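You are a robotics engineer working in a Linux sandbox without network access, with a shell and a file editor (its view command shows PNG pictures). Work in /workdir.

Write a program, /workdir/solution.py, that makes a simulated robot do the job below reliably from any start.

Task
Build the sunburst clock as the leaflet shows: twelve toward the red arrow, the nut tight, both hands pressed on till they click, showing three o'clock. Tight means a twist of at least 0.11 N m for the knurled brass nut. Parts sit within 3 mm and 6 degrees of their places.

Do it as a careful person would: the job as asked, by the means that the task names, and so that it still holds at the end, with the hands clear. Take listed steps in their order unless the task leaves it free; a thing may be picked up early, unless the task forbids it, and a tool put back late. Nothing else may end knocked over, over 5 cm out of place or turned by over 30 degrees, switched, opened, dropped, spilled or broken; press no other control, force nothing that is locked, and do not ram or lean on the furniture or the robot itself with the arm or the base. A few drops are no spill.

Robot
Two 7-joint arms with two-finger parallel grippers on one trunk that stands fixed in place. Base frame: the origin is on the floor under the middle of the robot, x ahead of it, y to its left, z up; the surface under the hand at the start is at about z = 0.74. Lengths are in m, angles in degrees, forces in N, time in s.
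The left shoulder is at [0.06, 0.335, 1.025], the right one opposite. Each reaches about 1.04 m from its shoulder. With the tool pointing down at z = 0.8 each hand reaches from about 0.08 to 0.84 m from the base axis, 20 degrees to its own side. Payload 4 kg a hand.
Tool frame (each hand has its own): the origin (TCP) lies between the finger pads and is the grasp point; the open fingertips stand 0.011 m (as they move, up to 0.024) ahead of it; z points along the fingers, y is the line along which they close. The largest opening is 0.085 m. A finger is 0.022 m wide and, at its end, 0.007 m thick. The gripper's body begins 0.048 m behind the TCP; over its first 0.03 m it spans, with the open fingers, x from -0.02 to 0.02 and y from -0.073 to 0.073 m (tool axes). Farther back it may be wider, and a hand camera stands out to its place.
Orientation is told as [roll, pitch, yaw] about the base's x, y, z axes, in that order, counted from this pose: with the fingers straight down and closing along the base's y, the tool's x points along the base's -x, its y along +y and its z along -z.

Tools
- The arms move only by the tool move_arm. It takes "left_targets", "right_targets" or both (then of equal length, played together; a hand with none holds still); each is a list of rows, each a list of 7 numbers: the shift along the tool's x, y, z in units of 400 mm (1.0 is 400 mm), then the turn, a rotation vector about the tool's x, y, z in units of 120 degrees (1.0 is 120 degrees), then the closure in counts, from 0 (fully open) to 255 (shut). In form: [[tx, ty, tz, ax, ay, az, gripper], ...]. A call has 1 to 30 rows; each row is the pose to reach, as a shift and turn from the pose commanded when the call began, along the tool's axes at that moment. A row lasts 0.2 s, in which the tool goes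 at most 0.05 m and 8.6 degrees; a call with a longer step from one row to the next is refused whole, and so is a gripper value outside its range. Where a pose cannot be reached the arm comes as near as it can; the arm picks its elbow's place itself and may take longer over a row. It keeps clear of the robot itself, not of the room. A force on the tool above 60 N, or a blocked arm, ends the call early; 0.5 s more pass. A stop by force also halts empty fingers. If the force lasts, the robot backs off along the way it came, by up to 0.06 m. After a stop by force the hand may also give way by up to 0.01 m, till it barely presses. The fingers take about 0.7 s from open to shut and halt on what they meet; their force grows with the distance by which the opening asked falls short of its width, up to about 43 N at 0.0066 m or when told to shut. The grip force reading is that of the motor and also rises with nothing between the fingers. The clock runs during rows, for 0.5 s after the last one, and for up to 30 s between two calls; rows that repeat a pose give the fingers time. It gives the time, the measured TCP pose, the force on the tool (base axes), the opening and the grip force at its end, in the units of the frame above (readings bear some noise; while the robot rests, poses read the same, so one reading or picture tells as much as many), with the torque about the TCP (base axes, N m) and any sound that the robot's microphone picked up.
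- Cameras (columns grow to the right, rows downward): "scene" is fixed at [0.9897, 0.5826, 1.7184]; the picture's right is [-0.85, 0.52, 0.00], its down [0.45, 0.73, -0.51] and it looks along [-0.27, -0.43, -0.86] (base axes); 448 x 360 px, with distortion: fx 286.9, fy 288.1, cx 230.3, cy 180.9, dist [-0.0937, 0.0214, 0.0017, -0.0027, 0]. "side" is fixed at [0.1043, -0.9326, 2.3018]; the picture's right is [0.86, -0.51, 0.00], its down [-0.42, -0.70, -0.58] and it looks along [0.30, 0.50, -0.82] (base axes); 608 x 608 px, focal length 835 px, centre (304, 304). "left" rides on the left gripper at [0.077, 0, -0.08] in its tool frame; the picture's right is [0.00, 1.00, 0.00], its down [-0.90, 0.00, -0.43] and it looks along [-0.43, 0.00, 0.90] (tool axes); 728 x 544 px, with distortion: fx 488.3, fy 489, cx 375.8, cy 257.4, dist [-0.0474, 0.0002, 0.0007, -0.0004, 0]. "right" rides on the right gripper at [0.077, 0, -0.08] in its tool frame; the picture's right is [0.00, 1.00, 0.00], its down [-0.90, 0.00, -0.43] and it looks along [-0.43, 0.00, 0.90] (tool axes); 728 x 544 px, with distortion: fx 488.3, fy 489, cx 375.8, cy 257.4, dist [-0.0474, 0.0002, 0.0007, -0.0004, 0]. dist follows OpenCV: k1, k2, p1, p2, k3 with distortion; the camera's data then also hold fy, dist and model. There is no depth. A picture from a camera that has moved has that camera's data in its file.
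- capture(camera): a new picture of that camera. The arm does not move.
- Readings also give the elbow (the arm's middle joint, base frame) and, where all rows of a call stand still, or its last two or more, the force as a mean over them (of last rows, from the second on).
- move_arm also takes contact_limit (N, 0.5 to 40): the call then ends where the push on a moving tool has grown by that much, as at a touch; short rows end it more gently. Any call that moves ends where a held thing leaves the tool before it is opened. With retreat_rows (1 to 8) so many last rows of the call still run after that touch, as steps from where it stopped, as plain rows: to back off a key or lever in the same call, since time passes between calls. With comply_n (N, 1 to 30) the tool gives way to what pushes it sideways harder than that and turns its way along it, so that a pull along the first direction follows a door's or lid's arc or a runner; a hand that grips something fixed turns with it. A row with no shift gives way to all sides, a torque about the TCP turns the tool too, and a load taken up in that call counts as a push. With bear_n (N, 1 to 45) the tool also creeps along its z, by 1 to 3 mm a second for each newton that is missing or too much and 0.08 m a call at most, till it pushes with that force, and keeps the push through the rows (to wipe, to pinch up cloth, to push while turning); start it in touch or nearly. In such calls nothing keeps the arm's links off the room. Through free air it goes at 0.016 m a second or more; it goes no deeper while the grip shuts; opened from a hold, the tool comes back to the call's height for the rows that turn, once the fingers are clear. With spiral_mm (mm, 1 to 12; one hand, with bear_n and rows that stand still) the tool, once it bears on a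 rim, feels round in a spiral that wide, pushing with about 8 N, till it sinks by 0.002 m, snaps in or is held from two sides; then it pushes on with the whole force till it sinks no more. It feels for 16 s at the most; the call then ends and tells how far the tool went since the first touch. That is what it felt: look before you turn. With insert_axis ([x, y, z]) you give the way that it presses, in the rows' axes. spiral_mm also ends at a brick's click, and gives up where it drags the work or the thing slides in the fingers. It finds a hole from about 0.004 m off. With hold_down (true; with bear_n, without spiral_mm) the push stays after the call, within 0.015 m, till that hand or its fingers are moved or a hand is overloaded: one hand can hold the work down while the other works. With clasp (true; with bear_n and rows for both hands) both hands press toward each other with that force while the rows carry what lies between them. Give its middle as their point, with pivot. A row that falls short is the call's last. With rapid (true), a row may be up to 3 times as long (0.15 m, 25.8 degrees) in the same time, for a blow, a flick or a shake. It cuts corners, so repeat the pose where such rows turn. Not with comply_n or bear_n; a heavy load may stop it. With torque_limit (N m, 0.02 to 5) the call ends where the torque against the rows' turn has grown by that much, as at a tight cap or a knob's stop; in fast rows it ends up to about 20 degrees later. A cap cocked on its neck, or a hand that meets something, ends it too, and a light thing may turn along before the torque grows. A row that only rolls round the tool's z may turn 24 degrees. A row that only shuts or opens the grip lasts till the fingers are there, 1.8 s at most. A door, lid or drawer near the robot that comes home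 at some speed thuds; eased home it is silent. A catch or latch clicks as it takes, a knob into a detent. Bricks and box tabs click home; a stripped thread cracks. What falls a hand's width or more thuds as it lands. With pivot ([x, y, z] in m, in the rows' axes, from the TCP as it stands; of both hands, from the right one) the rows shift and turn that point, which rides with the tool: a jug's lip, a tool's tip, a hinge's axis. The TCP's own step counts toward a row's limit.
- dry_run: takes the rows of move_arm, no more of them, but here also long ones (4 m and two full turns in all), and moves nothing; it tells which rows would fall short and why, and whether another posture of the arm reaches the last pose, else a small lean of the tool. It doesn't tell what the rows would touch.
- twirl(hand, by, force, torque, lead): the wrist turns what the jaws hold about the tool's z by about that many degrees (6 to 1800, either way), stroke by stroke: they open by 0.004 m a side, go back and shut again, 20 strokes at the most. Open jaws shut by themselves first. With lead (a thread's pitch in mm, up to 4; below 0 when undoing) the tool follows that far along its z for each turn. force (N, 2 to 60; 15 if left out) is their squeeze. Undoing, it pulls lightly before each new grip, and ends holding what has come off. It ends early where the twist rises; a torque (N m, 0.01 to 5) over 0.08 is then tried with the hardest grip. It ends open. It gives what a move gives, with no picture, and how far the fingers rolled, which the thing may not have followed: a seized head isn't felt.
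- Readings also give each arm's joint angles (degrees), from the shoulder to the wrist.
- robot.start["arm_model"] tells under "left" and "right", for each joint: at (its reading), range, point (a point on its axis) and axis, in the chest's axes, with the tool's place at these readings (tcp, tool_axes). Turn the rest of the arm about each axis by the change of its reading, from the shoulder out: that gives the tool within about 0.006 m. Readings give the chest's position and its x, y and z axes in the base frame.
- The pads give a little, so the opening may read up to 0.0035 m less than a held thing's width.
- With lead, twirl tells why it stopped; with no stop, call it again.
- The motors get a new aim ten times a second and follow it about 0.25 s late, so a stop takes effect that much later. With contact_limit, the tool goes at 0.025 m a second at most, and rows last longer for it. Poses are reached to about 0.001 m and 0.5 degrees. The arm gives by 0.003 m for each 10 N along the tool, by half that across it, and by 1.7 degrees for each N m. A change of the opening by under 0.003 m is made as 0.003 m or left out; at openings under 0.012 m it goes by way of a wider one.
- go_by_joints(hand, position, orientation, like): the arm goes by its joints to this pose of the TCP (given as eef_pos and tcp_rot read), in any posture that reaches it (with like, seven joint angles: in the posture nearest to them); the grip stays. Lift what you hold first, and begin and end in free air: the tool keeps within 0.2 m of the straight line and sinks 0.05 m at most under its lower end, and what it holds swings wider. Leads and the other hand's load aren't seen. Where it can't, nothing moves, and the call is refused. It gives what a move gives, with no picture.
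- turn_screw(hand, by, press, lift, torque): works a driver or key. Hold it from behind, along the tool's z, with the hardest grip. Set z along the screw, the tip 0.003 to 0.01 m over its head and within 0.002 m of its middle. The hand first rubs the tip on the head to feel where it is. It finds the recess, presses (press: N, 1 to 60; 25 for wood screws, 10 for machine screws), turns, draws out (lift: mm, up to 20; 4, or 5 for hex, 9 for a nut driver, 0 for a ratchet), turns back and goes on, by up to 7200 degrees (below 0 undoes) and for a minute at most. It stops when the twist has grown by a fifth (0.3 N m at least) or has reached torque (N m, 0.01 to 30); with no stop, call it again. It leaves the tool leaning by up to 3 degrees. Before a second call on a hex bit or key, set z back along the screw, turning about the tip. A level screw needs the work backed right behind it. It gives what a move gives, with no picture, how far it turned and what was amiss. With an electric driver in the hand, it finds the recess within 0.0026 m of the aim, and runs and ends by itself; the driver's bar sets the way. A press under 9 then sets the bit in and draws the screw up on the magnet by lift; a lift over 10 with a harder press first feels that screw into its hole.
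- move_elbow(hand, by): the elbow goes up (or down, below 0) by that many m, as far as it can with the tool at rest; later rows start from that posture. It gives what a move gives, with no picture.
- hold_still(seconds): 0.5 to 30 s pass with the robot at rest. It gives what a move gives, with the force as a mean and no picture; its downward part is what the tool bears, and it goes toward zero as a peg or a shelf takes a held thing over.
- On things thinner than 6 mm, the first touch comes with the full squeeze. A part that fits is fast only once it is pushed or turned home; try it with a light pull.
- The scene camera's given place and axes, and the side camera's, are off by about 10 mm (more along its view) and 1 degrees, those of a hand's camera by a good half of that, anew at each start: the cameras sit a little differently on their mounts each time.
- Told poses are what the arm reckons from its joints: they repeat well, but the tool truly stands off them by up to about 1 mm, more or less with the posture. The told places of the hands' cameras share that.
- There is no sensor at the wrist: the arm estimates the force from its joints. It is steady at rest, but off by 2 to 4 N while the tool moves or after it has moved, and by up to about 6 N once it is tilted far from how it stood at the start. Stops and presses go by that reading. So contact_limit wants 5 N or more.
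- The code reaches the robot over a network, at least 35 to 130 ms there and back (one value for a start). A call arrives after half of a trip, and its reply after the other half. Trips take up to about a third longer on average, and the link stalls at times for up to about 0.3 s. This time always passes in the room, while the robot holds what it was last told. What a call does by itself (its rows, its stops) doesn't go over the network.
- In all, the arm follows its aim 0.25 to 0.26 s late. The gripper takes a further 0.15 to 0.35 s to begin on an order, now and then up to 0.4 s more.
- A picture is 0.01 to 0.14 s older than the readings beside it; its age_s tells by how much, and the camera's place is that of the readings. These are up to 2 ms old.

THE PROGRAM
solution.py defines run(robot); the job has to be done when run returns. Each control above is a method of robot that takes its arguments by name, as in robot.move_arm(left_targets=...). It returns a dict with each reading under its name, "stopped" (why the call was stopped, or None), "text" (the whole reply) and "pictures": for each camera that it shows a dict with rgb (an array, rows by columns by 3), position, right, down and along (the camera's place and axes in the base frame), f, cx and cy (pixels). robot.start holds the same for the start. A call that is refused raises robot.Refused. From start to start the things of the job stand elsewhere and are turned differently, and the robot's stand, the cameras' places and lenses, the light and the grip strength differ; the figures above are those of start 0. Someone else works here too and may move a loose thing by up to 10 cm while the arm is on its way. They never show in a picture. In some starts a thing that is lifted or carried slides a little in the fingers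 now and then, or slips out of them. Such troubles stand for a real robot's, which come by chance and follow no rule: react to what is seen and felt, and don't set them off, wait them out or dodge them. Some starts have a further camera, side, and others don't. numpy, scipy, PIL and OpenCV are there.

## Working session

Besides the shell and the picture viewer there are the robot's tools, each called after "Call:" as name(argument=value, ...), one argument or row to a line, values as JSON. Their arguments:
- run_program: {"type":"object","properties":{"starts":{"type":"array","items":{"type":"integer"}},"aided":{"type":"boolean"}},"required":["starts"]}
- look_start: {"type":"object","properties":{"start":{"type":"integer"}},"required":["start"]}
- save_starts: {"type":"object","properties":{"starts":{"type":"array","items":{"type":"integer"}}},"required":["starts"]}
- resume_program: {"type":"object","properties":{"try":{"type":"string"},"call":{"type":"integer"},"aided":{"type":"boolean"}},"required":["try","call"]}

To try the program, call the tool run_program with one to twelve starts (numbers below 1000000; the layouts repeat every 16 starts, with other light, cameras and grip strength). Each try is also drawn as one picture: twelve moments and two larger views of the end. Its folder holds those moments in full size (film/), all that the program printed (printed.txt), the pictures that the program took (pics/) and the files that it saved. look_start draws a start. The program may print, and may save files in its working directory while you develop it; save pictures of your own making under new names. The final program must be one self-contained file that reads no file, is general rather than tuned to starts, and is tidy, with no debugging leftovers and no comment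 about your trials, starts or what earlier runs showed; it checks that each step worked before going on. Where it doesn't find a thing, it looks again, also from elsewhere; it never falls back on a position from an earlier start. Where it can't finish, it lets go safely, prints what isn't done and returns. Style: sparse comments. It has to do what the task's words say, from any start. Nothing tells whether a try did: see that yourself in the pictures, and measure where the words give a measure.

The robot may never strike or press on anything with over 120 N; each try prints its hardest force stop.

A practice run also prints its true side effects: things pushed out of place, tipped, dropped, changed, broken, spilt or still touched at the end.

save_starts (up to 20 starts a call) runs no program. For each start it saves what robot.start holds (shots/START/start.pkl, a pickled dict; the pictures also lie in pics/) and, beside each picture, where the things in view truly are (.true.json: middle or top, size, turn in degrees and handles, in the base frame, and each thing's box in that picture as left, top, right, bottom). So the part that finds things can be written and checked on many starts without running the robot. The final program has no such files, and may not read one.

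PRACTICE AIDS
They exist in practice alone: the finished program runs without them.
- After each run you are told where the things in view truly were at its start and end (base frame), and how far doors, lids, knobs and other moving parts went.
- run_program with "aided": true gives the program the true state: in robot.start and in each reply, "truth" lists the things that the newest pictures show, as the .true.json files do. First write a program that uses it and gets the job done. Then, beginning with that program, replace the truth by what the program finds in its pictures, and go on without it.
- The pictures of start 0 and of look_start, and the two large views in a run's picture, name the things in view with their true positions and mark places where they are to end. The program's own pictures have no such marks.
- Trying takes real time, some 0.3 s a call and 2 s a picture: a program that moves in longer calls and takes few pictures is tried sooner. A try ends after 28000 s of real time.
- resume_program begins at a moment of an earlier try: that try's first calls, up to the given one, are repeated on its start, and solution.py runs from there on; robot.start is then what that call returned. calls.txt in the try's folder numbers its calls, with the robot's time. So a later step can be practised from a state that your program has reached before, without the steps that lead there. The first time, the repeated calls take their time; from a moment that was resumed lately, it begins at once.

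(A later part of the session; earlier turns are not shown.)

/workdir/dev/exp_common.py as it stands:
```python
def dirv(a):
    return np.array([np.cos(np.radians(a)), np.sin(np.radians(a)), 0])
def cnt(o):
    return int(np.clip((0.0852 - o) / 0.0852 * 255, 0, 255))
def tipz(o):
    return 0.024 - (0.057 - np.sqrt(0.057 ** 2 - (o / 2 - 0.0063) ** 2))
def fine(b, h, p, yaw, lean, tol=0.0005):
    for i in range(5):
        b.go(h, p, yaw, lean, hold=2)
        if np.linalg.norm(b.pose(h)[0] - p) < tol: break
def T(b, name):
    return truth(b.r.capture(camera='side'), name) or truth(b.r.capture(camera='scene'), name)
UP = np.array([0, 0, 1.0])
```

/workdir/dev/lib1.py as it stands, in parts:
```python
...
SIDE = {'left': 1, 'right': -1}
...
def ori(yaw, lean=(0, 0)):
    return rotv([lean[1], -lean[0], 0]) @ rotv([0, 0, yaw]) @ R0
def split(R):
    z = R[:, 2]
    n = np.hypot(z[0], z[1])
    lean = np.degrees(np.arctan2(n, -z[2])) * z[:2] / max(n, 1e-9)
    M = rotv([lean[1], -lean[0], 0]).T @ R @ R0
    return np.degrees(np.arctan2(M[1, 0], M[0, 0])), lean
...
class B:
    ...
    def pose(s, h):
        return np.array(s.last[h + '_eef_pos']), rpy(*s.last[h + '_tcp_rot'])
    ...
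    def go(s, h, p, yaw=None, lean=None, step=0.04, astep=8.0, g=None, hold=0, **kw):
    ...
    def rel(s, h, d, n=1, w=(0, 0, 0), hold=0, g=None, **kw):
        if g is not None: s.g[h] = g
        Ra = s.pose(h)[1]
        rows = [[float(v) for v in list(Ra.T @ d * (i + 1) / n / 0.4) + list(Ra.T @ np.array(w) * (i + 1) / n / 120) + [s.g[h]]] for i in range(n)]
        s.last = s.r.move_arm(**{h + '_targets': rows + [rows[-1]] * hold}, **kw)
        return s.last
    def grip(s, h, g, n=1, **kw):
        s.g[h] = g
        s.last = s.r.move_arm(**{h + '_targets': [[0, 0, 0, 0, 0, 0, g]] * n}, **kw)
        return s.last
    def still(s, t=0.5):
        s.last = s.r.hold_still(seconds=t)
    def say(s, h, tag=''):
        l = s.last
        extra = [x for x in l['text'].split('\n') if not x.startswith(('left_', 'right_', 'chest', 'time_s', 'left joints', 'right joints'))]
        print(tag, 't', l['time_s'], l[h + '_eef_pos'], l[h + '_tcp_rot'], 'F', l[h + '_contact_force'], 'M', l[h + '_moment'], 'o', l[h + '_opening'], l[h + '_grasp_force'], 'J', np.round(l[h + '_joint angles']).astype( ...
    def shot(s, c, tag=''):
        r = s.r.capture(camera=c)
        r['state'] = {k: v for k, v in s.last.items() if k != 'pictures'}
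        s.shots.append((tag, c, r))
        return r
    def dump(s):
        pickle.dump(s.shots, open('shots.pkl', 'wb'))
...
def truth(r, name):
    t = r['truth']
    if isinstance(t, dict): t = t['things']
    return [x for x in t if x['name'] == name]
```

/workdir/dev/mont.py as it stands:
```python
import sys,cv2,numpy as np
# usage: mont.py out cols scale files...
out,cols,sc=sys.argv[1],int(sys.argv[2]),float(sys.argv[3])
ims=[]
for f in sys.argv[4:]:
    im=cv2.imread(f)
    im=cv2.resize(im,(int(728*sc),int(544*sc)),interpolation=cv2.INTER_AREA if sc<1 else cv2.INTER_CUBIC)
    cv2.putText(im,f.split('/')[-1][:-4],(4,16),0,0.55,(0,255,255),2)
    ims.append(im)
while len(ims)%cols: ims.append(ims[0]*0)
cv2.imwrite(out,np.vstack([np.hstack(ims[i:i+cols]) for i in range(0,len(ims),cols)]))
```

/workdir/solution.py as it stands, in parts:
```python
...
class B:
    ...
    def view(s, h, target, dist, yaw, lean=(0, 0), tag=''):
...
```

Call:
run_program(
  starts=[3],
  aided=true,
)

```text
start 3: the program ran to its end; ended at 71 s after 60 calls; force stops 0; side effects: none; picture: runs/006_start3/film.png
truly, at the start (base frame, m): long gold ray middle [0.559, 0.358, 0.758], turned -92.0 degrees; long gold ray middle [0.557, 0.306, 0.758], turned -92.0 degrees; long gold ray middle [0.555, 0.254, 0.758], turned -92.0 degrees; long gold ray middle [0.554, 0.202, 0.758], turned -92.0 degrees; short brown ray middle [0.545, -0.177, 0.758], turned -83.0 degrees; short brown ray middle [0.551, -0.229, 0.758], turned -83.0 degrees; short brown ray middle [0.558, -0.28, 0.758], turned -83.0 degrees; short brown ray middle [0.565, -0.332, 0.758], turned -83.0 degrees; clock dial middle [0.785, 0.206, 0.747], turned -74.0 degrees; plaited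 bezel middle [0.707, -0.281, 0.746], turned -178.0 degrees; knurled brass nut middle [0.669, 0.306, 0.744], turned -82.0 degrees; short red hand middle [0.867, -0.346, 0.744], turned -64.0 degrees; long black hand middle [0.719, -0.155, 0.744], turned -36.0 degrees; ray rest middle [0.552, -0.255, 0.749], turned -83.0 degrees; ray rest middle [0.554, 0.28, 0.749], turned -92.0 degrees; clock hub middle [0.695, 0.0, 0.778], turned -90.0 degrees
truly, at the end (base frame, m): long gold ray middle [0.559, 0.358, 0.757], turned -92.0 degrees; long gold ray middle [0.557, 0.306, 0.757], turned -92.0 degrees; long gold ray middle [0.695, -0.099, 0.766], turned 180.0 degrees; long gold ray middle [0.694, 0.099, 0.764], turned 1.0 degrees; short brown ray middle [0.545, -0.177, 0.758], turned -83.0 degrees; short brown ray middle [0.551, -0.229, 0.758], turned -83.0 degrees; short brown ray middle [0.558, -0.28, 0.758], turned -83.0 degrees; short brown ray middle [0.565, -0.332, 0.758], turned -83.0 degrees; clock dial middle [0.785, 0.206, 0.747], turned -74.0 degrees; plaited bezel middle [0.707, -0.281, 0.746], turned -178.0 degrees; knurled brass nut middle [0.669, 0.306, 0.744], turned -82.0 degrees; short red hand middle [0.867, -0.346, 0.744], turned -64.0 degrees; long black hand middle [0.719, -0.155, 0.744], turned -36.0 degrees; clock hub middle [0.695, 0.0, 0.778], turned -90.0 degrees; ray rest middle [0.552, -0.255, 0.749], turned -83.0 degrees; leaflet middle [1.049, 0.068, 0.873], turned -94.0 degrees
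grip t 12.5 [0.564, 0.2015, 0.774] [-0.2, 0.0, 178.2] F [-0.2, 0.2, -1.0] M [0.07, -0.03, -0.04] o 0.0107 37.0 J [22, 47, 12, 91, -12, 44, -2]  
pre t 23.1 [0.6949, 0.1407, 0.7851] [-0.2, -0.1, -89.9] F [0.2, -0.9, 0.2] M [0.14, 0.11, -0.1] o 0.0107 36.9 J [28, 65, 33, 51, -32, 71, -92]  
0 -2.0 [ 0.6 -0.1  0.1]  
1 0.0 [ 0.8 -0.9 -0.5]  
2 2.2 [ 0.7  0.5 -1.1]  
3 4.5 [ 0.8  0.6 -1.2]  
4 6.4 [ 0.9 -0.2 -1. ]  
5 8.1 [-0.2 -0.2 -1.6]  
6 10.4 [ 0.2  0.5 -1.2]  
7 12.3 [0.8 0.9 0.3]  
8 14.0 [-0.1 -0.4 -0.3]  
9 16.1 [ 0.  -0.5  0.1]  
10 18.3 [-0.1 -0.6 -0.2]  
11 19.8 [ 0.5  0.2 -0.5]  
12 22.1 [ 0.8 -0.3 -1.5]  
13 24.0 [ 0.8 -0.3 -0.9]  
14 26.2 [ 1.  -0.6 -1.6]  
15 28.4 [0.3 0.1 0.1]  
16 29.5 [ 0.2  1.7 -0.1]  
17 29.6 [-0.9  3.8  0.6]  
18 29.6 [-0.9  5.6  0.9]  
in t 45.4 [0.6953, 0.1069, 0.7846] [-0.2, 0.1, -89.9] F [-0.9, 5.6, 0.9] M [0.09, 0.17, -0.07] o 0.0107 37.1 J [30, 67, 33, 47, -32, 73, -96]  
grip t 56.6 [0.5651, 0.2537, 0.7743] [-0.2, 0.3, 177.8] F [0.3, -0.6, -1.2] M [0.1, 0.11, 0.0] o 0.0107 36.2 J [16, 46, 12, 93, -12, 42, 4]  
pre t 64.9 [0.6894, -0.1406, 0.7844] [-17.9, -0.2, 89.9] F [1.0, 0.5, -0.8] M [0.0, 0.15, -0.04] o 0.0107 36.2 J [42, 74, 1, 28, 12, 66, 45]  
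depth 29.5
in t 67.6 [0.689, -0.107, 0.7868] [-18.6, 0.8, 89.6] F [1.6, -9.1, -1.3] M [0.01, -0.12, -0.13] o 0.0107 36.6 J [39, 67, 0, 42, 13, 56, 45]
```

View /workdir/runs/006_start3/film.png

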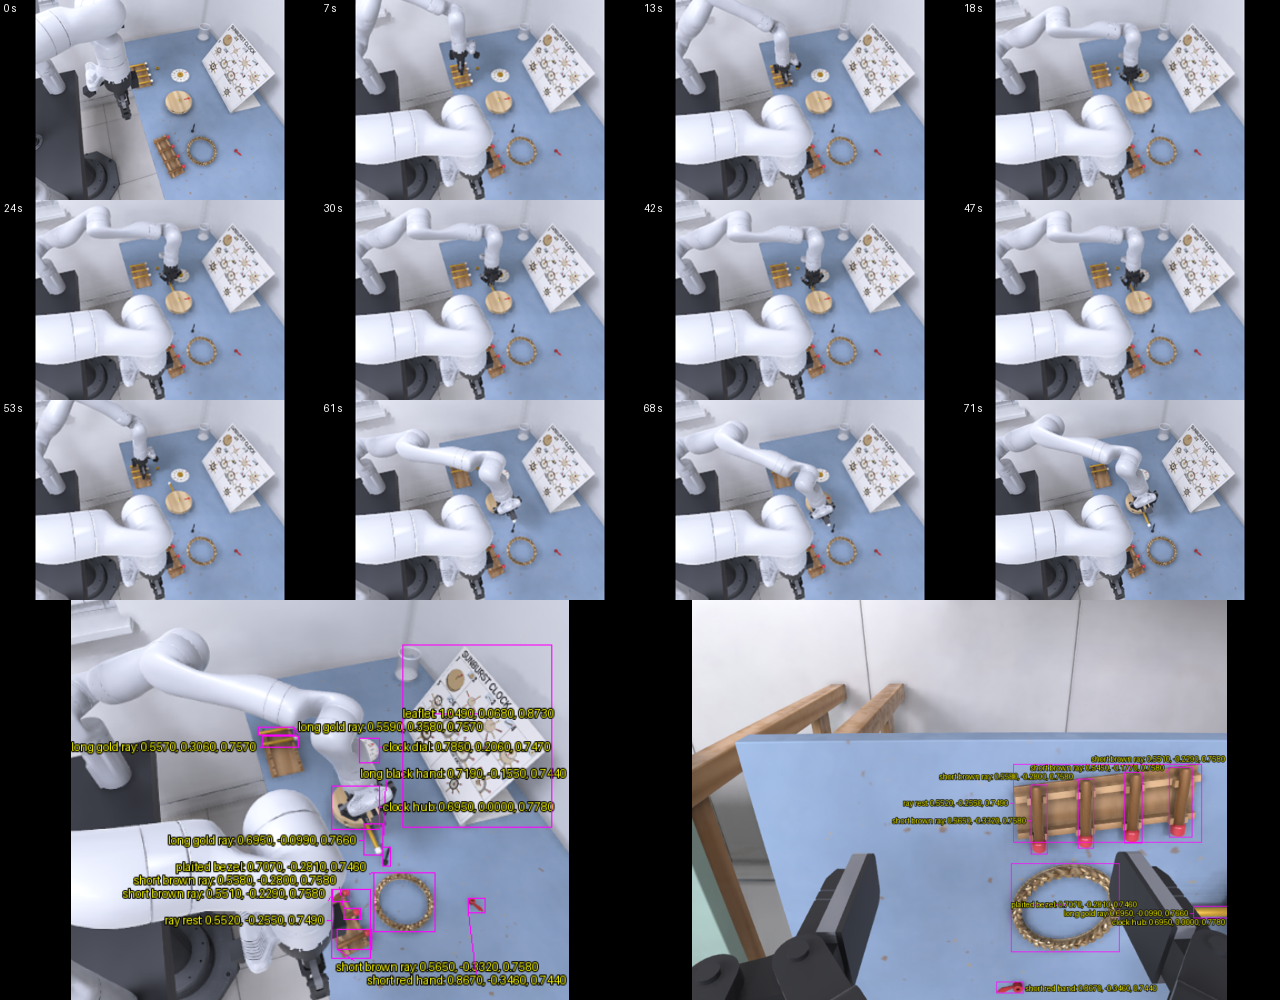

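```bash
cd /workdir; P=runs/006_start3/pics; python3 dev/mont.py v/b.png 3 0.8 $(ls $P/*left.png | tail -10 | head -5) $(ls $P/*left.png | tail -1); python3 -c "
import pickle
for t,h,r in pickle.load(open('runs/006_start3/shots.pkl','rb')):
    print([(x['centre'],x['yaw'],x['tilt'],x['foot_top_z']) for x in r['truth'] if x['name']=='long gold ray' and x['centre'][2]>0.759])"
```

```text
[]
[([0.553, 0.203, 0.838], -92.0, 90, [0.83, 0.847])]
[([0.695, 0.131, 0.769], 0.0, 90, [0.761, 0.777])]
[([0.695, 0.097, 0.768], 0.0, 90, [0.76, 0.777])]
[([0.695, 0.098, 0.764], 0.0, 94, [0.751, 0.777])]
[([0.695, 0.098, 0.764], 0.0, 94, [0.751, 0.777])]
[([0.555, 0.255, 0.838], -92.0, 90, [0.83, 0.846]), ([0.695, 0.098, 0.764], 0.0, 94, [0.751, 0.777])]
[([0.694, -0.131, 0.769], 180.0, 91, [0.758, 0.779]), ([0.695, 0.098, 0.764], 0.0, 94, [0.751, 0.777])]
[([0.694, -0.097, 0.771], 180.0, 90, [0.76, 0.781]), ([0.695, 0.1, 0.762], 1.0, 96, [0.747, 0.777])]
[([0.695, -0.099, 0.766], 180.0, 92, [0.755, 0.778]), ([0.694, 0.099, 0.764], 1.0, 95, [0.751, 0.778])]
```

View /workdir/v/b.png

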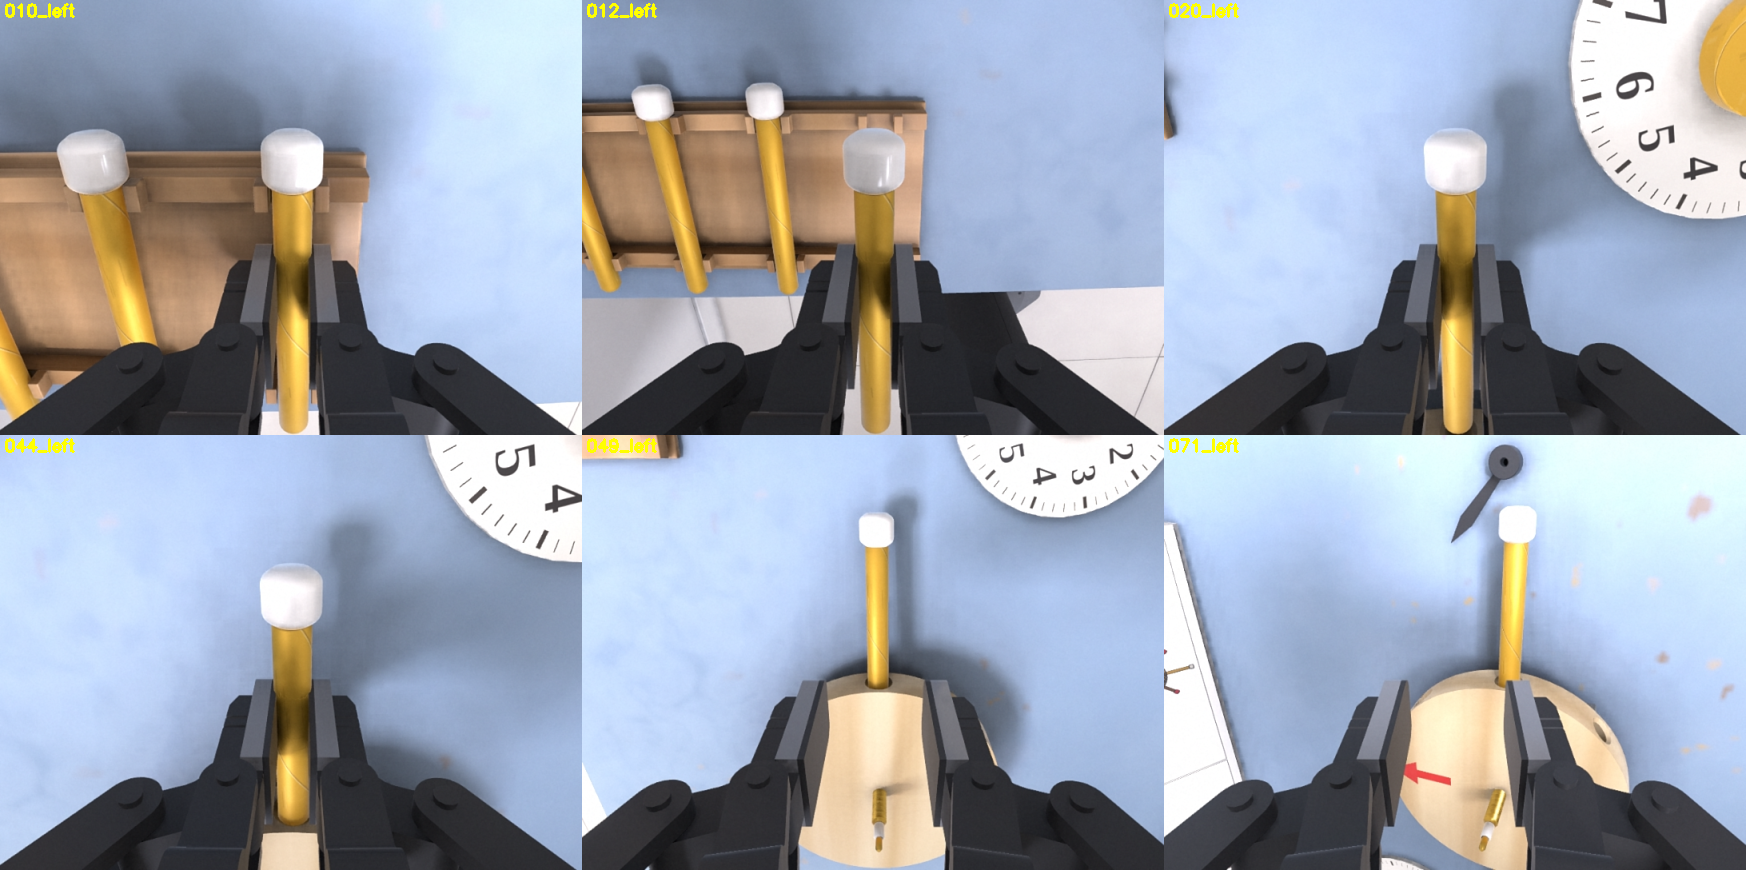

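```bash
cd /workdir; python3 -c "
import pickle
for t,h,r in pickle.load(open('runs/006_start3/shots.pkl','rb')):
    print([x for x in r['truth'] if x['name']=='clock hub'])"; tail -22 runs/006_start3/calls.txt | tr '\n' ';'
```

```text
[{'name': 'clock hub', 'centre': [0.695, 0.0, 0.778], 'size': [0.14, 0.14, 0.076], 'yaw': -90.0, 'tilt': 0, 'foot_top_z': [0.74, 0.816]}]
[{'name': 'clock hub', 'centre': [0.695, 0.0, 0.778], 'size': [0.14, 0.14, 0.076], 'yaw': -90.0, 'tilt': 0, 'foot_top_z': [0.74, 0.816]}]
[{'name': 'clock hub', 'centre': [0.695, 0.0, 0.778], 'size': [0.14, 0.14, 0.076], 'yaw': -90.0, 'tilt': 0, 'foot_top_z': [0.74, 0.816]}]
[{'name': 'clock hub', 'centre': [0.695, -0.001, 0.778], 'size': [0.14, 0.14, 0.076], 'yaw': -90.0, 'tilt': 0, 'foot_top_z': [0.74, 0.816]}]
[{'name': 'clock hub', 'centre': [0.695, -0.001, 0.778], 'size': [0.14, 0.14, 0.076], 'yaw': -90.0, 'tilt': 0, 'foot_top_z': [0.74, 0.816]}]
[{'name': 'clock hub', 'centre': [0.695, -0.001, 0.778], 'size': [0.14, 0.14, 0.076], 'yaw': -90.0, 'tilt': 0, 'foot_top_z': [0.74, 0.816]}]
[{'name': 'clock hub', 'centre': [0.695, -0.001, 0.778], 'size': [0.14, 0.14, 0.076], 'yaw': -90.0, 'tilt': 0, 'foot_top_z': [0.74, 0.816]}]
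[{'name': 'clock hub', 'centre': [0.695, -0.001, 0.778], 'size': [0.14, 0.14, 0.076], 'yaw': -90.0, 'tilt': 0, 'foot_top_z': [0.74, 0.816]}]
[{'name': 'clock hub', 'centre': [0.695, 0.001, 0.779], 'size': [0.14, 0.14, 0.076], 'yaw': -90.0, 'tilt': 2, 'foot_top_z': [0.739, 0.819]}]
[{'name': 'clock hub', 'centre': [0.695, 0.0, 0.778], 'size': [0.14, 0.14, 0.076], 'yaw': -90.0, 'tilt': 0, 'foot_top_z': [0.74, 0.816]}]
39 47.4 s move_arm;40 48.5 s move_arm;41 48.6 s capture;42 51.6 s move_arm;43 52.9 s move_arm;44 54.1 s move_arm;45 55.2 s move_arm;46 56.6 s move_arm;47 56.7 s capture;48 57.8 s move_arm;49 57.9 s capture;50 61.0 s move_arm;51 62.5 s move_arm;52 63.7 s move_arm;53 64.9 s move_arm;54 65.1 s capture;55 67.6 s move_arm;56 67.7 s capture;57 68.5 s move_arm;58 70.2 s move_arm;59 71.4 s move_arm;60 71.4 s capture;
```

```bash
cd /workdir; cat dev/lib1.py dev/exp_common.py > solution.py; cat >> solution.py <<'EOF'

def show(b, h, names=('long gold ray', 'clock hub')):
    r = b.shot(h)
    print('   ', [(x['name'][:6], x['centre'], x['yaw'], x['tilt']) for x in r['truth'] if x['name'] in names and x['centre'][2] > 0.759])

def run(robot):
    b = B(robot)
    hub = np.array(truth(robot.start, 'clock hub')[0]['centre'])
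    t = sorted(truth(robot.start, 'long gold ray'), key=lambda t: t['centre'][1])[0]
    h, s, th, L, u, lean = 'left', 1, 90, 0.113, 0.01, (0, 0)
    c = np.array(t['centre']); c[2] = 0.7575
    a = t['yaw'] + 90
    yaw = s * 180 + a
    p = c + u * dirv(a) + UP * 0.017
    b.go(h, p + 0.07 * UP, yaw, (0, 0), g=cnt(0.032))
    fine(b, h, p, yaw, (0, 0))
    b.grip(h, 255)
    b.go(h, p + 0.08 * UP)
    yaw = s * 180 + th
    d = dirv(th)
    p = np.array([hub[0], hub[1], 0.768]) + d * (0.07 + L / 2 + u + 0.004) + UP * 0.017
    b.go(h, p + 0.09 * UP, yaw, lean)
    fine(b, h, p, yaw, lean)
    b.rel(h, -d * 0.03, n=5)
    R = ori(-270, (5, 12))
    q = np.array([hub[0], hub[1] - 0.03, 0.778]) - R[:, 2] * 0.024
    b.go('right', q + [-0.1, -0.1, 0.08], -270, (5, 12), g=255)
    b.go('right', q + UP * 0.05)
    b.go('right', q + UP * 0.004); b.say('right', 'over')
    b.rel('right', np.zeros(3), n=10, bear_n=30, hold_down=True); b.say('right', 'hold')
    show(b, h)
    for i in range(14):
        b.rel(h, -d * 0.0015, hold=2)
        F = np.array(b.last[h + '_contact_force'])
        print(i, round((p - b.pose(h)[0]) @ d * 1000 - 4, 1), F, b.last['right_contact_force'], b.last['stopped'] or '', [x for x in b.last['text'].split('\n') if not x.startswith(('left', 'right', 'chest', 'time'))])
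        if F @ d > 32: break
    b.say(h, 'in')
    show(b, h)
    for i in range(6):
        b.rel(h, d * 0.0015, hold=2)
        F = np.array(b.last[h + '_contact_force'])
        print(i, round((p - b.pose(h)[0]) @ d * 1000 - 4, 1), F)
        if F @ d < -3: break
    b.grip(h, cnt(0.03))
    b.rel(h, UP * 0.08, n=3)
    b.rel('right', UP * 0.08, n=3)
    show(b, h)
    b.dump()
EOF
```

```text
(no output)
```

Call:
run_program(
  starts=[3],
  aided=true,
)

```text
start 3: the program ran to its end; ended at 66 s after 47 calls; force stops 0; side effects: none; picture: runs/007_start3/film.png
truly, at the start (base frame, m): long gold ray middle [0.559, 0.358, 0.758], turned -92.0 degrees; long gold ray middle [0.557, 0.306, 0.758], turned -92.0 degrees; long gold ray middle [0.555, 0.254, 0.758], turned -92.0 degrees; long gold ray middle [0.554, 0.202, 0.758], turned -92.0 degrees; short brown ray middle [0.545, -0.177, 0.758], turned -83.0 degrees; short brown ray middle [0.551, -0.229, 0.758], turned -83.0 degrees; short brown ray middle [0.558, -0.28, 0.758], turned -83.0 degrees; short brown ray middle [0.565, -0.332, 0.758], turned -83.0 degrees; clock dial middle [0.785, 0.206, 0.747], turned -74.0 degrees; plaited bezel middle [0.707, -0.281, 0.746], turned -178.0 degrees; knurled brass nut middle [0.669, 0.306, 0.744], turned -82.0 degrees; short red hand middle [0.867, -0.346, 0.744], turned -64.0 degrees; long black hand middle [0.719, -0.155, 0.744], turned -36.0 degrees; ray rest middle [0.552, -0.255, 0.749], turned -83.0 degrees; ray rest middle [0.554, 0.28, 0.749], turned -92.0 degrees; clock hub middle [0.695, 0.0, 0.778], turned -90.0 degrees
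truly, at the end (base frame, m): long gold ray middle [0.559, 0.358, 0.758], turned -92.0 degrees; long gold ray middle [0.557, 0.306, 0.758], turned -92.0 degrees; long gold ray middle [0.555, 0.254, 0.758], turned -92.0 degrees; long gold ray middle [0.695, 0.099, 0.764], turned 0.0 degrees; short brown ray middle [0.545, -0.177, 0.758], turned -83.0 degrees; short brown ray middle [0.551, -0.229, 0.758], turned -83.0 degrees; short brown ray middle [0.558, -0.28, 0.758], turned -83.0 degrees; short brown ray middle [0.565, -0.332, 0.758], turned -83.0 degrees; clock dial middle [0.785, 0.206, 0.747], turned -74.0 degrees; plaited bezel middle [0.707, -0.281, 0.746], turned -178.0 degrees; knurled brass nut middle [0.669, 0.306, 0.744], turned -82.0 degrees; short red hand middle [0.867, -0.346, 0.744], turned -64.0 degrees; long black hand middle [0.719, -0.155, 0.744], turned -36.0 degrees; clock hub middle [0.696, 0.0, 0.778], turned -90.0 degrees; ray rest middle [0.554, 0.28, 0.749], turned -92.0 degrees; ray rest middle [0.552, -0.255, 0.749], turned -83.0 degrees
over t 35.1 [0.693, -0.0354, 0.8059] [-4.9, -12.0, 90.6] F [0.7, 2.1, 1.3] M [-0.36, 0.11, 0.02] o 0.0 29.8 J [26, 60, 12, 55, -24, 59, -99]  
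hold t 37.7 [0.6958, -0.0328, 0.8032] [-5.2, -11.7, 90.4] F [-10.8, -6.3, 27.4] M [-0.71, 0.37, -0.11] o 0.0 29.8 J [26, 60, 13, 54, -24, 59, -99]  
    [('long g', [0.695, 0.102, 0.768], 0.0, 90), ('clock ', [0.696, 0.0, 0.778], -90.0, 0)]
0 27.0 [ 1.3  0.7 -1.5] [-10.7, -6.3, 27.1]  []
1 28.8 [ 0.3 -0.3 -0.7] [-10.7, -6.2, 27.1]  []
2 29.0 [0.3 2.6 0.6] [-10.6, -6.4, 27.1]  []
3 29.1 [0.4 3.9 0.3] [-10.6, -6.3, 27.1]  []
4 29.1 [0.4 5.9 1.3] [-10.6, -6.3, 27.1]  []
5 29.2 [-0.4  6.9  0.2] [-10.6, -6.4, 27.0]  []
6 29.3 [-0.6  9.   1.3] [-10.5, -6.5, 27.0]  []
7 29.6 [-0.7 10.   2.8] [-11.4, -7.5, 27.4]  []
8 29.6 [-2.6 11.9  3.5] [-11.3, -7.3, 27.5]  []
9 29.8 [-2.5 13.3  3.5] [-11.4, -7.5, 27.5]  []
10 29.9 [-2.5 14.5  4. ] [-11.3, -7.5, 27.4]  []
11 30.0 [-3.4 15.8  4.8] [-11.2, -7.5, 27.5]  []
12 30.1 [-3.4 17.6  5.4] [-11.3, -7.7, 27.3]  []
13 30.3 [-4.4 18.2  5.8] [-11.2, -7.7, 27.3]  []
in t 54.0 [0.6959, 0.1062, 0.7873] [-0.4, 1.0, -89.4] F [-4.4, 18.2, 5.8] M [0.31, 0.39, -0.2] o 0.0107 37.0 J [30, 67, 33, 45, -30, 75, -97]  
    [('long g', [0.696, 0.098, 0.77], 0.0, 90), ('clock ', [0.696, -0.001, 0.779], -90.0, 2)]
0 30.4 [-3.2 16.7  5.3]
1 30.4 [-3.3 14.9  4.8]
2 30.5 [-2.  13.7  4.2]
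3 30.4 [-2.2 11.9  3.7]
4 30.4 [-0.9 10.3  3.1]
5 30.4 [-0.7  9.1  2.5]
    [('long g', [0.695, 0.099, 0.764], 0.0, 94), ('clock ', [0.696, 0.0, 0.778], -90.0, 0)]
```

```bash
cd /workdir; python3 - <<'EOF'
s=open('solution.py').read()
s=s.replace("q = np.array([hub[0], hub[1] - 0.03, 0.778])","q = np.array([hub[0] - 0.022, hub[1] + 0.005, 0.778])").replace("(5, 12)","(0, 14)").replace("bear_n=30","bear_n=40")
s=s.replace("b.rel(h, -d * 0.0015, hold=2)","b.rel(h, -d * 0.0035, hold=2)").replace("F @ d > 32","F @ d > 38")
s=s.replace("""    for i in range(6):
        b.rel(h, d * 0.0015, hold=2)""","""    for i in range(16):
        b.rel(h, d * 0.004, hold=2)""").replace("if F @ d < -3: break","if F @ d < -3 or (p - b.pose(h)[0]) @ d * 1000 - 4 < 28.5: break")
s=s.replace("""    show(b, h)
    b.dump()""","""    show(b, h)
    b.go('right', [0.5, -0.4, 1.0]); b.go(h, [0.6, 0.1, 0.9], 0, (0, 0), g=0)
    b.view(h, hub + [-0.05, 0.04, -0.01], 0.2, 0, (42, 0))
    b.dump()""")
open('solution.py','w').write(s)
EOF
```

```text
(no output)
```

Call:
run_program(
  starts=[3],
  aided=true,
)

```text
start 3: the program ran to its end; ended at 78 s after 50 calls; force stops 0; side effects: none; picture: runs/008_start3/film.png
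truly, at the start (base frame, m): long gold ray middle [0.559, 0.358, 0.758], turned -92.0 degrees; long gold ray middle [0.557, 0.306, 0.758], turned -92.0 degrees; long gold ray middle [0.555, 0.254, 0.758], turned -92.0 degrees; long gold ray middle [0.554, 0.202, 0.758], turned -92.0 degrees; short brown ray middle [0.545, -0.177, 0.758], turned -83.0 degrees; short brown ray middle [0.551, -0.229, 0.758], turned -83.0 degrees; short brown ray middle [0.558, -0.28, 0.758], turned -83.0 degrees; short brown ray middle [0.565, -0.332, 0.758], turned -83.0 degrees; clock dial middle [0.785, 0.206, 0.747], turned -74.0 degrees; plaited bezel middle [0.707, -0.281, 0.746], turned -178.0 degrees; knurled brass nut middle [0.669, 0.306, 0.744], turned -82.0 degrees; short red hand middle [0.867, -0.346, 0.744], turned -64.0 degrees; long black hand middle [0.719, -0.155, 0.744], turned -36.0 degrees; ray rest middle [0.552, -0.255, 0.749], turned -83.0 degrees; ray rest middle [0.554, 0.28, 0.749], turned -92.0 degrees; clock hub middle [0.695, 0.0, 0.778], turned -90.0 degrees
truly, at the end (base frame, m): long gold ray middle [0.559, 0.358, 0.758], turned -92.0 degrees; long gold ray middle [0.557, 0.306, 0.758], turned -92.0 degrees; long gold ray middle [0.555, 0.254, 0.758], turned -92.0 degrees; long gold ray middle [0.697, 0.107, 0.762], turned -1.0 degrees; short brown ray middle [0.545, -0.177, 0.758], turned -83.0 degrees; short brown ray middle [0.551, -0.229, 0.758], turned -83.0 degrees; short brown ray middle [0.558, -0.28, 0.758], turned -83.0 degrees; short brown ray middle [0.565, -0.332, 0.758], turned -83.0 degrees; clock dial middle [0.785, 0.206, 0.747], turned -74.0 degrees; plaited bezel middle [0.707, -0.281, 0.746], turned -178.0 degrees; knurled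 brass nut middle [0.669, 0.306, 0.744], turned -82.0 degrees; short red hand middle [0.867, -0.346, 0.744], turned -64.0 degrees; long black hand middle [0.719, -0.155, 0.744], turned -36.0 degrees; clock hub middle [0.696, 0.0, 0.778], turned -90.0 degrees; ray rest middle [0.554, 0.28, 0.749], turned -92.0 degrees; ray rest middle [0.552, -0.255, 0.749], turned -83.0 degrees
over t 35.0 [0.6726, -0.0008, 0.8066] [-0.2, -14.2, 90.3] F [0.6, 1.0, 0.6] M [-0.1, 0.17, 0.19] o 0.0 29.8 J [26, 62, 11, 50, -26, 65, -101]  
hold t 37.5 [0.6748, 0.0015, 0.8035] [-0.5, -13.5, 90.1] F [-15.7, -13.9, 38.3] M [-0.77, 0.54, -0.02] o 0.0 27.5 J [27, 63, 12, 49, -25, 65, -102]  
    [('long g', [0.695, 0.102, 0.768], 0.0, 90), ('clock ', [0.696, 0.0, 0.778], -90.0, 0)]
0 27.9 [ 2.3  1.5 -1.8] [-15.7, -13.8, 38.3]  []
1 29.1 [ 0.7  4.6 -0.8] [-15.5, -13.8, 38.2]  []
2 29.2 [0.4 8.4 0.7] [-15.6, -13.9, 38.3]  []
3 29.3 [ 0.  12.3  1.1] [-15.4, -13.9, 38.1]  []
4 29.4 [-1.2 17.1  1.5] [-15.0, -13.8, 38.0]  []
5 29.5 [-1.7 19.9  1.6] [-14.9, -13.9, 37.9]  []
6 29.7 [-2.9 22.8  2.3] [-14.9, -13.8, 37.9]  []
7 29.9 [-4.1 26.   2. ] [-14.8, -13.9, 37.9]  []
8 30.6 [-5.5 28.7  1.8] [-14.8, -13.9, 37.9]  []
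9 31.5 [-4.4 29.7  1. ] [-14.9, -13.8, 37.9]  []
10 32.3 [-4.7 29.6  1.2] [-14.9, -13.9, 37.9]  []
11 32.8 [-5.  30.6  0.8] [-14.8, -13.9, 37.9]  []
12 33.3 [-0.7  2.   0. ] [-14.6, -13.6, 37.6] stopped in row 3 (left hand): the arm was blocked; the commanded pose is now the measured one ['stops so far: 1', 'stopped in row 3 (left hand): the arm was blocked; the commanded pose is now the measured one']
13 33.4 [-1.6  5.   1.2] [-13.5, -13.1, 37.5]  ['stops so far: 1']
in t 54.3 [0.6964, 0.1031, 0.784] [-0.7, 4.5, -89.6] F [-1.6, 5.0, 1.2] M [0.05, 0.17, -0.12] o 0.0107 36.9 J [31, 69, 34, 41, -28, 78, -100]  stops so far: 1
    [('long g', [0.696, 0.099, 0.767], 0.0, 90), ('clock ', [0.696, 0.0, 0.778], -90.0, 0)]
0 33.3 [-0.9  2.   0.2]
1 30.3 [-1.4 -1.   0.2]
2 25.1 [-0.9 -0.6 -0.3]
    [('long g', [0.697, 0.107, 0.762], -1.0, 97), ('clock ', [0.696, 0.0, 0.778], -90.0, 0)]
view left 0 (42, 0) err [-0.0972  1.3     0.6618] after [-0.2972  0.5     0.3618] [-0.15 -0.   -0.03] [ 74  48  46 113  52  -4  79]
```

```bash
cd /workdir; P=runs/008_start3/pics; python3 -c "
import cv2,glob,numpy as np
im=cv2.imread(sorted(glob.glob('$P/*left.png'))[-1])[::-1,::-1]
a=cv2.resize(im[130:400,100:620],None,fx=2.8,fy=2.8,interpolation=cv2.INTER_CUBIC)
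a=(255*(a/255)**0.7).astype(np.uint8)
im=cv2.imread('runs/004_start0/pics/004_left.png')[::-1,::-1]
b=cv2.resize(im[410:544,600:728],None,fx=5,fy=5,interpolation=cv2.INTER_CUBIC)
c=cv2.resize(im[410:544,290:450],None,fx=5,fy=5,interpolation=cv2.INTER_CUBIC)
b=np.hstack([b,c]); b=cv2.copyMakeBorder(b,0,0,0,a.shape[1]-b.shape[1],0)
cv2.imwrite('v/a.png',np.vstack([a,b]))"
```

```text
(no output)
```

View /workdir/v/a.png

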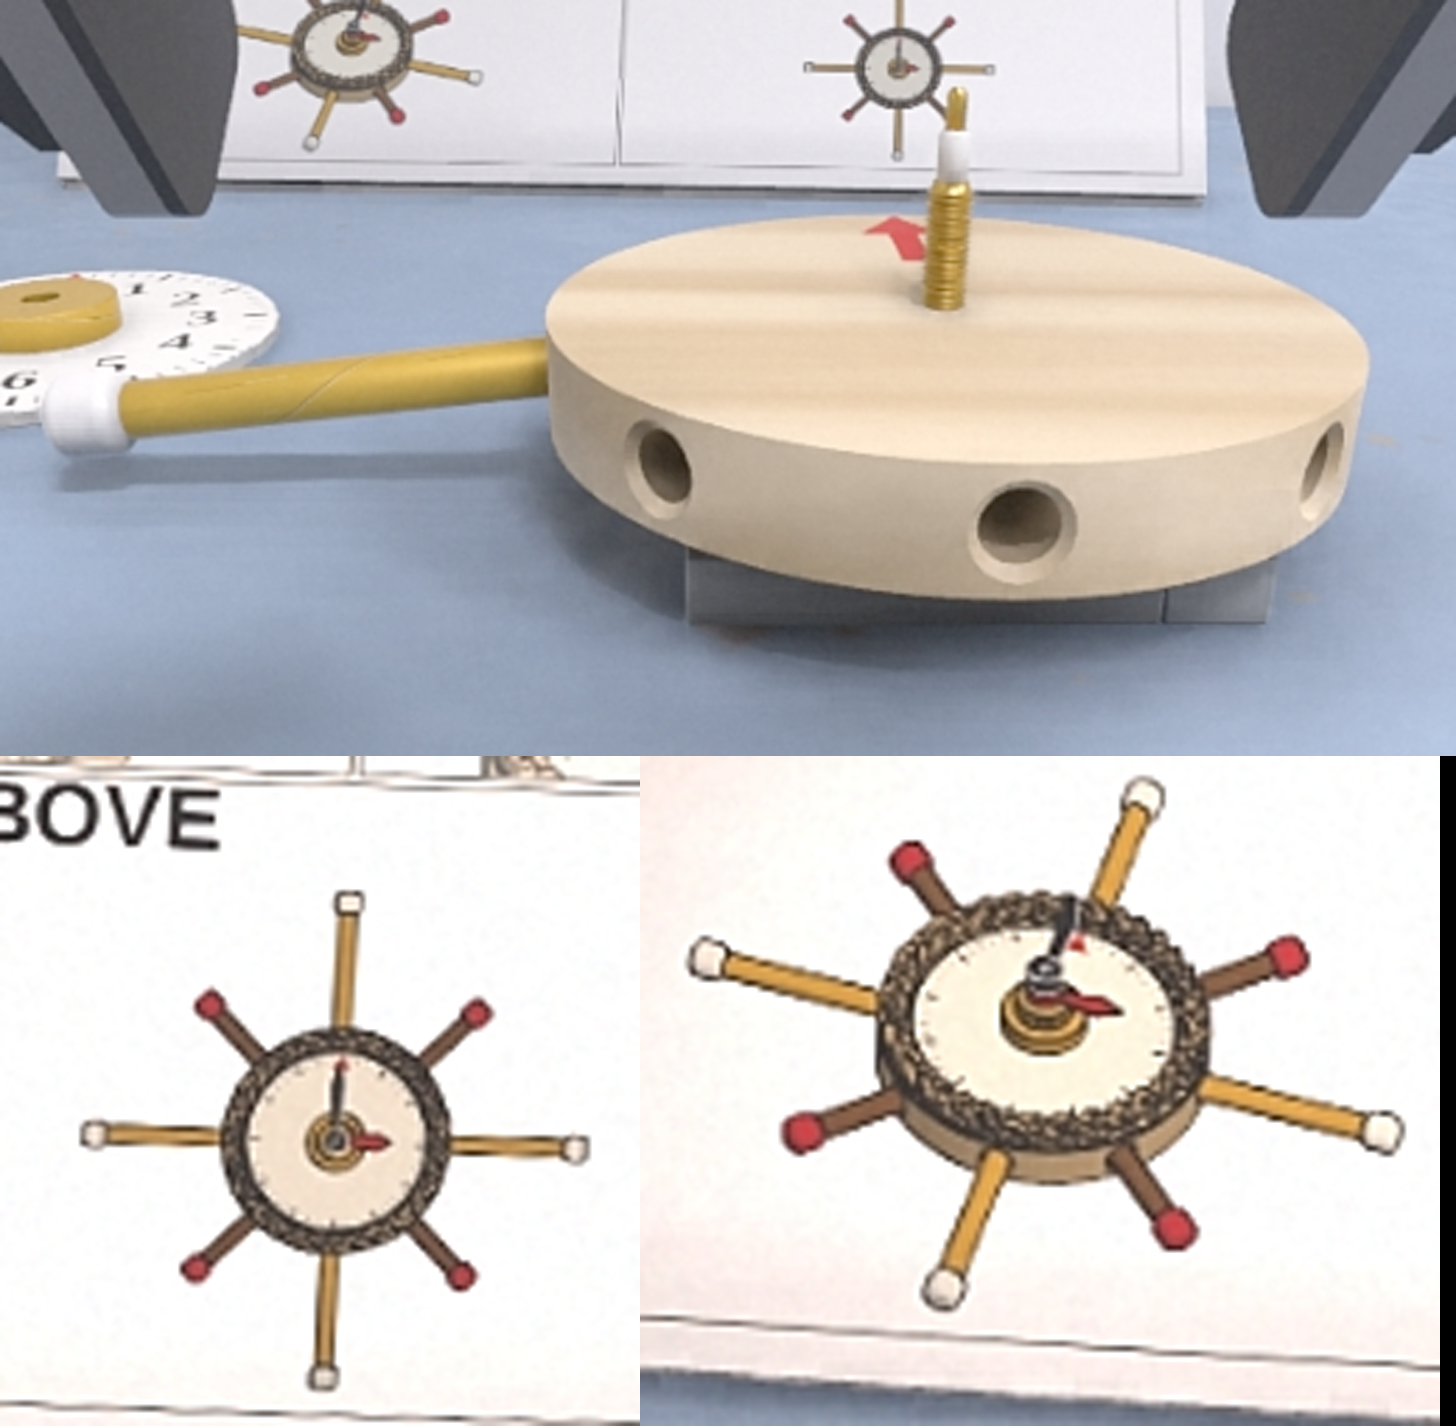

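```bash
cd /workdir; cat dev/lib1.py dev/exp_common.py > solution.py; cat >> solution.py <<'EOF'

def show(b, h, names=('long gold ray', 'clock hub', 'short brown ray')):
    r = b.shot(h)
    print('   ', [(x['name'][:2], x['centre'], x['yaw'], x['tilt']) for x in r['truth'] if x['name'] in names and x['centre'][2] > 0.759])

def ray(b, h, t, hub, th, L, u, lean, push, pull=0, roll=0):
    s = SIDE[h]
    c = np.array(t['centre']); c[2] = 0.7575
    a = t['yaw'] + 90
    yaw = s * 180 + a
    p = c + u * dirv(a) + UP * 0.017
    b.go(h, p + 0.07 * UP, yaw, (0, 0), g=cnt(0.032))
    fine(b, h, p, yaw, (0, 0))
    b.grip(h, 255)
    b.go(h, p + 0.08 * UP)
    yaw = s * 180 + th
    R = ori(yaw, lean)
    d = dirv(th)
    g = np.array([hub[0], hub[1], 0.768]) + d * (0.07 + L / 2 + u + 0.004)
    p = g - R[:, 2] * 0.017
    b.go(h, p + 0.09 * UP, yaw, lean)
    fine(b, h, p, yaw, lean)
    b.rel(h, -d * (0.033 + push), n=10, contact_limit=35)
    dep = lambda: round((p - b.pose(h)[0]) @ d * 1000 - 4, 1)
    print(th, 'depth', dep(), b.last[h + '_contact_force'], [x for x in b.last['text'].split('\n') if not x.startswith(('left', 'right', 'chest', 'time'))])
    if roll:
        b.rel(h, np.zeros(3), w=d * roll, n=6, pivot=[0, 0, 0.017]); print('rolled', dep(), b.last[h + '_contact_force'], b.last[h + '_moment'])
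    b.rel(h, d * (push - 0.001), n=2, hold=2); print('relax', dep(), b.last[h + '_contact_force'])
    if pull:
        b.rel(h, d * pull, n=2, hold=2); print('pull', dep(), b.last[h + '_contact_force'])
    b.grip(h, cnt(0.03))
    b.rel(h, UP * 0.08, n=3)
    show(b, h)

def run(robot):
    b = B(robot)
    hub = np.array(truth(robot.start, 'clock hub')[0]['centre'])
    b.go('right', [0.45, -0.4, 1.0])
    rays = sorted(truth(robot.start, 'long gold ray'), key=lambda t: t['centre'][1])
    ray(b, 'left', rays[0], hub, 90, 0.113, 0.01, (0, 0), 0.005)
    ray(b, 'left', rays[1], hub, -90, 0.113, 0.01, (18, 0), 0.005)
    b.go('left', [0.45, 0.4, 1.0], 180, (0, 0))
    rays = sorted(truth(robot.start, 'short brown ray'), key=lambda t: -t['centre'][1])
    ray(b, 'right', rays[0], hub, -45, 0.081, 0.002, (10, 10), 0.005)
    ray(b, 'right', rays[1], hub, 135, 0.081, 0.002, (10, 10), 0.005, roll=-20)
    b.still(10)
    show(b, 'side')
    b.dump()
EOF
```

```text
(no output)
```

Call:
run_program(
  starts=[3],
  aided=true,
)

```text
start 3: the program ran to its end; ended at 111 s after 65 calls; force stops 0; side effects: none; picture: runs/009_start3/film.png
truly, at the start (base frame, m): long gold ray middle [0.559, 0.358, 0.758], turned -92.0 degrees; long gold ray middle [0.557, 0.306, 0.758], turned -92.0 degrees; long gold ray middle [0.555, 0.254, 0.758], turned -92.0 degrees; long gold ray middle [0.554, 0.202, 0.758], turned -92.0 degrees; short brown ray middle [0.545, -0.177, 0.758], turned -83.0 degrees; short brown ray middle [0.551, -0.229, 0.758], turned -83.0 degrees; short brown ray middle [0.558, -0.28, 0.758], turned -83.0 degrees; short brown ray middle [0.565, -0.332, 0.758], turned -83.0 degrees; clock dial middle [0.785, 0.206, 0.747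], turned -74.0 degrees; plaited bezel middle [0.707, -0.281, 0.746], turned -178.0 degrees; knurled brass nut middle [0.669, 0.306, 0.744], turned -82.0 degrees; short red hand middle [0.867, -0.346, 0.744], turned -64.0 degrees; long black hand middle [0.719, -0.155, 0.744], turned -36.0 degrees; ray rest middle [0.552, -0.255, 0.749], turned -83.0 degrees; ray rest middle [0.554, 0.28, 0.749], turned -92.0 degrees; clock hub middle [0.695, 0.0, 0.778], turned -90.0 degrees
truly, at the end (base frame, m): long gold ray middle [0.558, 0.358, 0.757], turned -92.0 degrees; long gold ray middle [0.557, 0.306, 0.757], turned -92.0 degrees; long gold ray middle [0.695, -0.1, 0.766], turned 179.0 degrees; long gold ray middle [0.695, 0.098, 0.764], turned 2.0 degrees; short brown ray middle [0.755, -0.059, 0.765], turned -136.0 degrees; short brown ray middle [0.638, 0.058, 0.767], turned 46.0 degrees; short brown ray middle [0.558, -0.28, 0.757], turned -83.0 degrees; short brown ray middle [0.565, -0.331, 0.757], turned -83.0 degrees; clock dial middle [0.785, 0.206, 0.747], turned -74.0 degrees; plaited bezel middle [0.707, -0.281, 0.746], turned -178.0 degrees; knurled brass nut middle [0.669, 0.306, 0.744], turned -82.0 degrees; short red hand middle [0.867, -0.346, 0.744], turned -64.0 degrees; long black hand middle [0.719, -0.155, 0.744], turned -36.0 degrees; clock hub middle [0.696, -0.001, 0.778], turned -90.0 degrees; ray rest middle [0.553, 0.281, 0.749], turned -92.0 degrees; ray rest middle [0.552, -0.255, 0.749], turned -83.0 degrees
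90 depth 29.5 [-1.1, 5.9, 1.7] []
relax 29.5 [0.1, 2.9, -0.1]
    [('lo', [0.695, 0.098, 0.764], 0.0, 94), ('cl', [0.695, -0.001, 0.778], -90.0, 0)]
-90 depth 29.4 [0.2, -5.8, 0.3] []
relax 28.6 [0.1, -3.6, -0.3]
    [('lo', [0.694, -0.098, 0.766], 179.0, 92), ('lo', [0.694, 0.099, 0.764], 1.0, 95), ('cl', [0.695, 0.001, 0.778], -90.0, 0)]
-45 depth 28.8 [3.6, -2.8, 1.0] []
relax 28.7 [1.2, -0.8, 1.0]
    [('lo', [0.693, -0.098, 0.766], 179.0, 92), ('lo', [0.693, 0.099, 0.764], 2.0, 95), ('sh', [0.753, -0.058, 0.765], -136.0, 95), ('cl', [0.694, 0.001, 0.778], -90.0, 0)]
135 depth 30.5 [-3.0, 3.7, 1.2] []
rolled 30.6 [-3.2, 4.8, 1.2] [-0.47, 0.17, -0.34]
relax 30.5 [-0.8, 2.3, 0.8]
    [('lo', [0.695, -0.1, 0.766], 179.0, 92), ('lo', [0.695, 0.098, 0.764], 2.0, 95), ('sh', [0.755, -0.059, 0.765], -136.0, 95), ('sh', [0.638, 0.058, 0.767], 46.0, 92), ('cl', [0.696, -0.001, 0.778], -90.0, 0)]
    [('lo', [0.695, -0.1, 0.766], 179.0, 92), ('lo', [0.695, 0.098, 0.764], 2.0, 95), ('sh', [0.755, -0.059, 0.765], -136.0, 95), ('sh', [0.638, 0.058, 0.767], 46.0, 92), ('cl', [0.696, -0.001, 0.778], -90.0, 0)]
```

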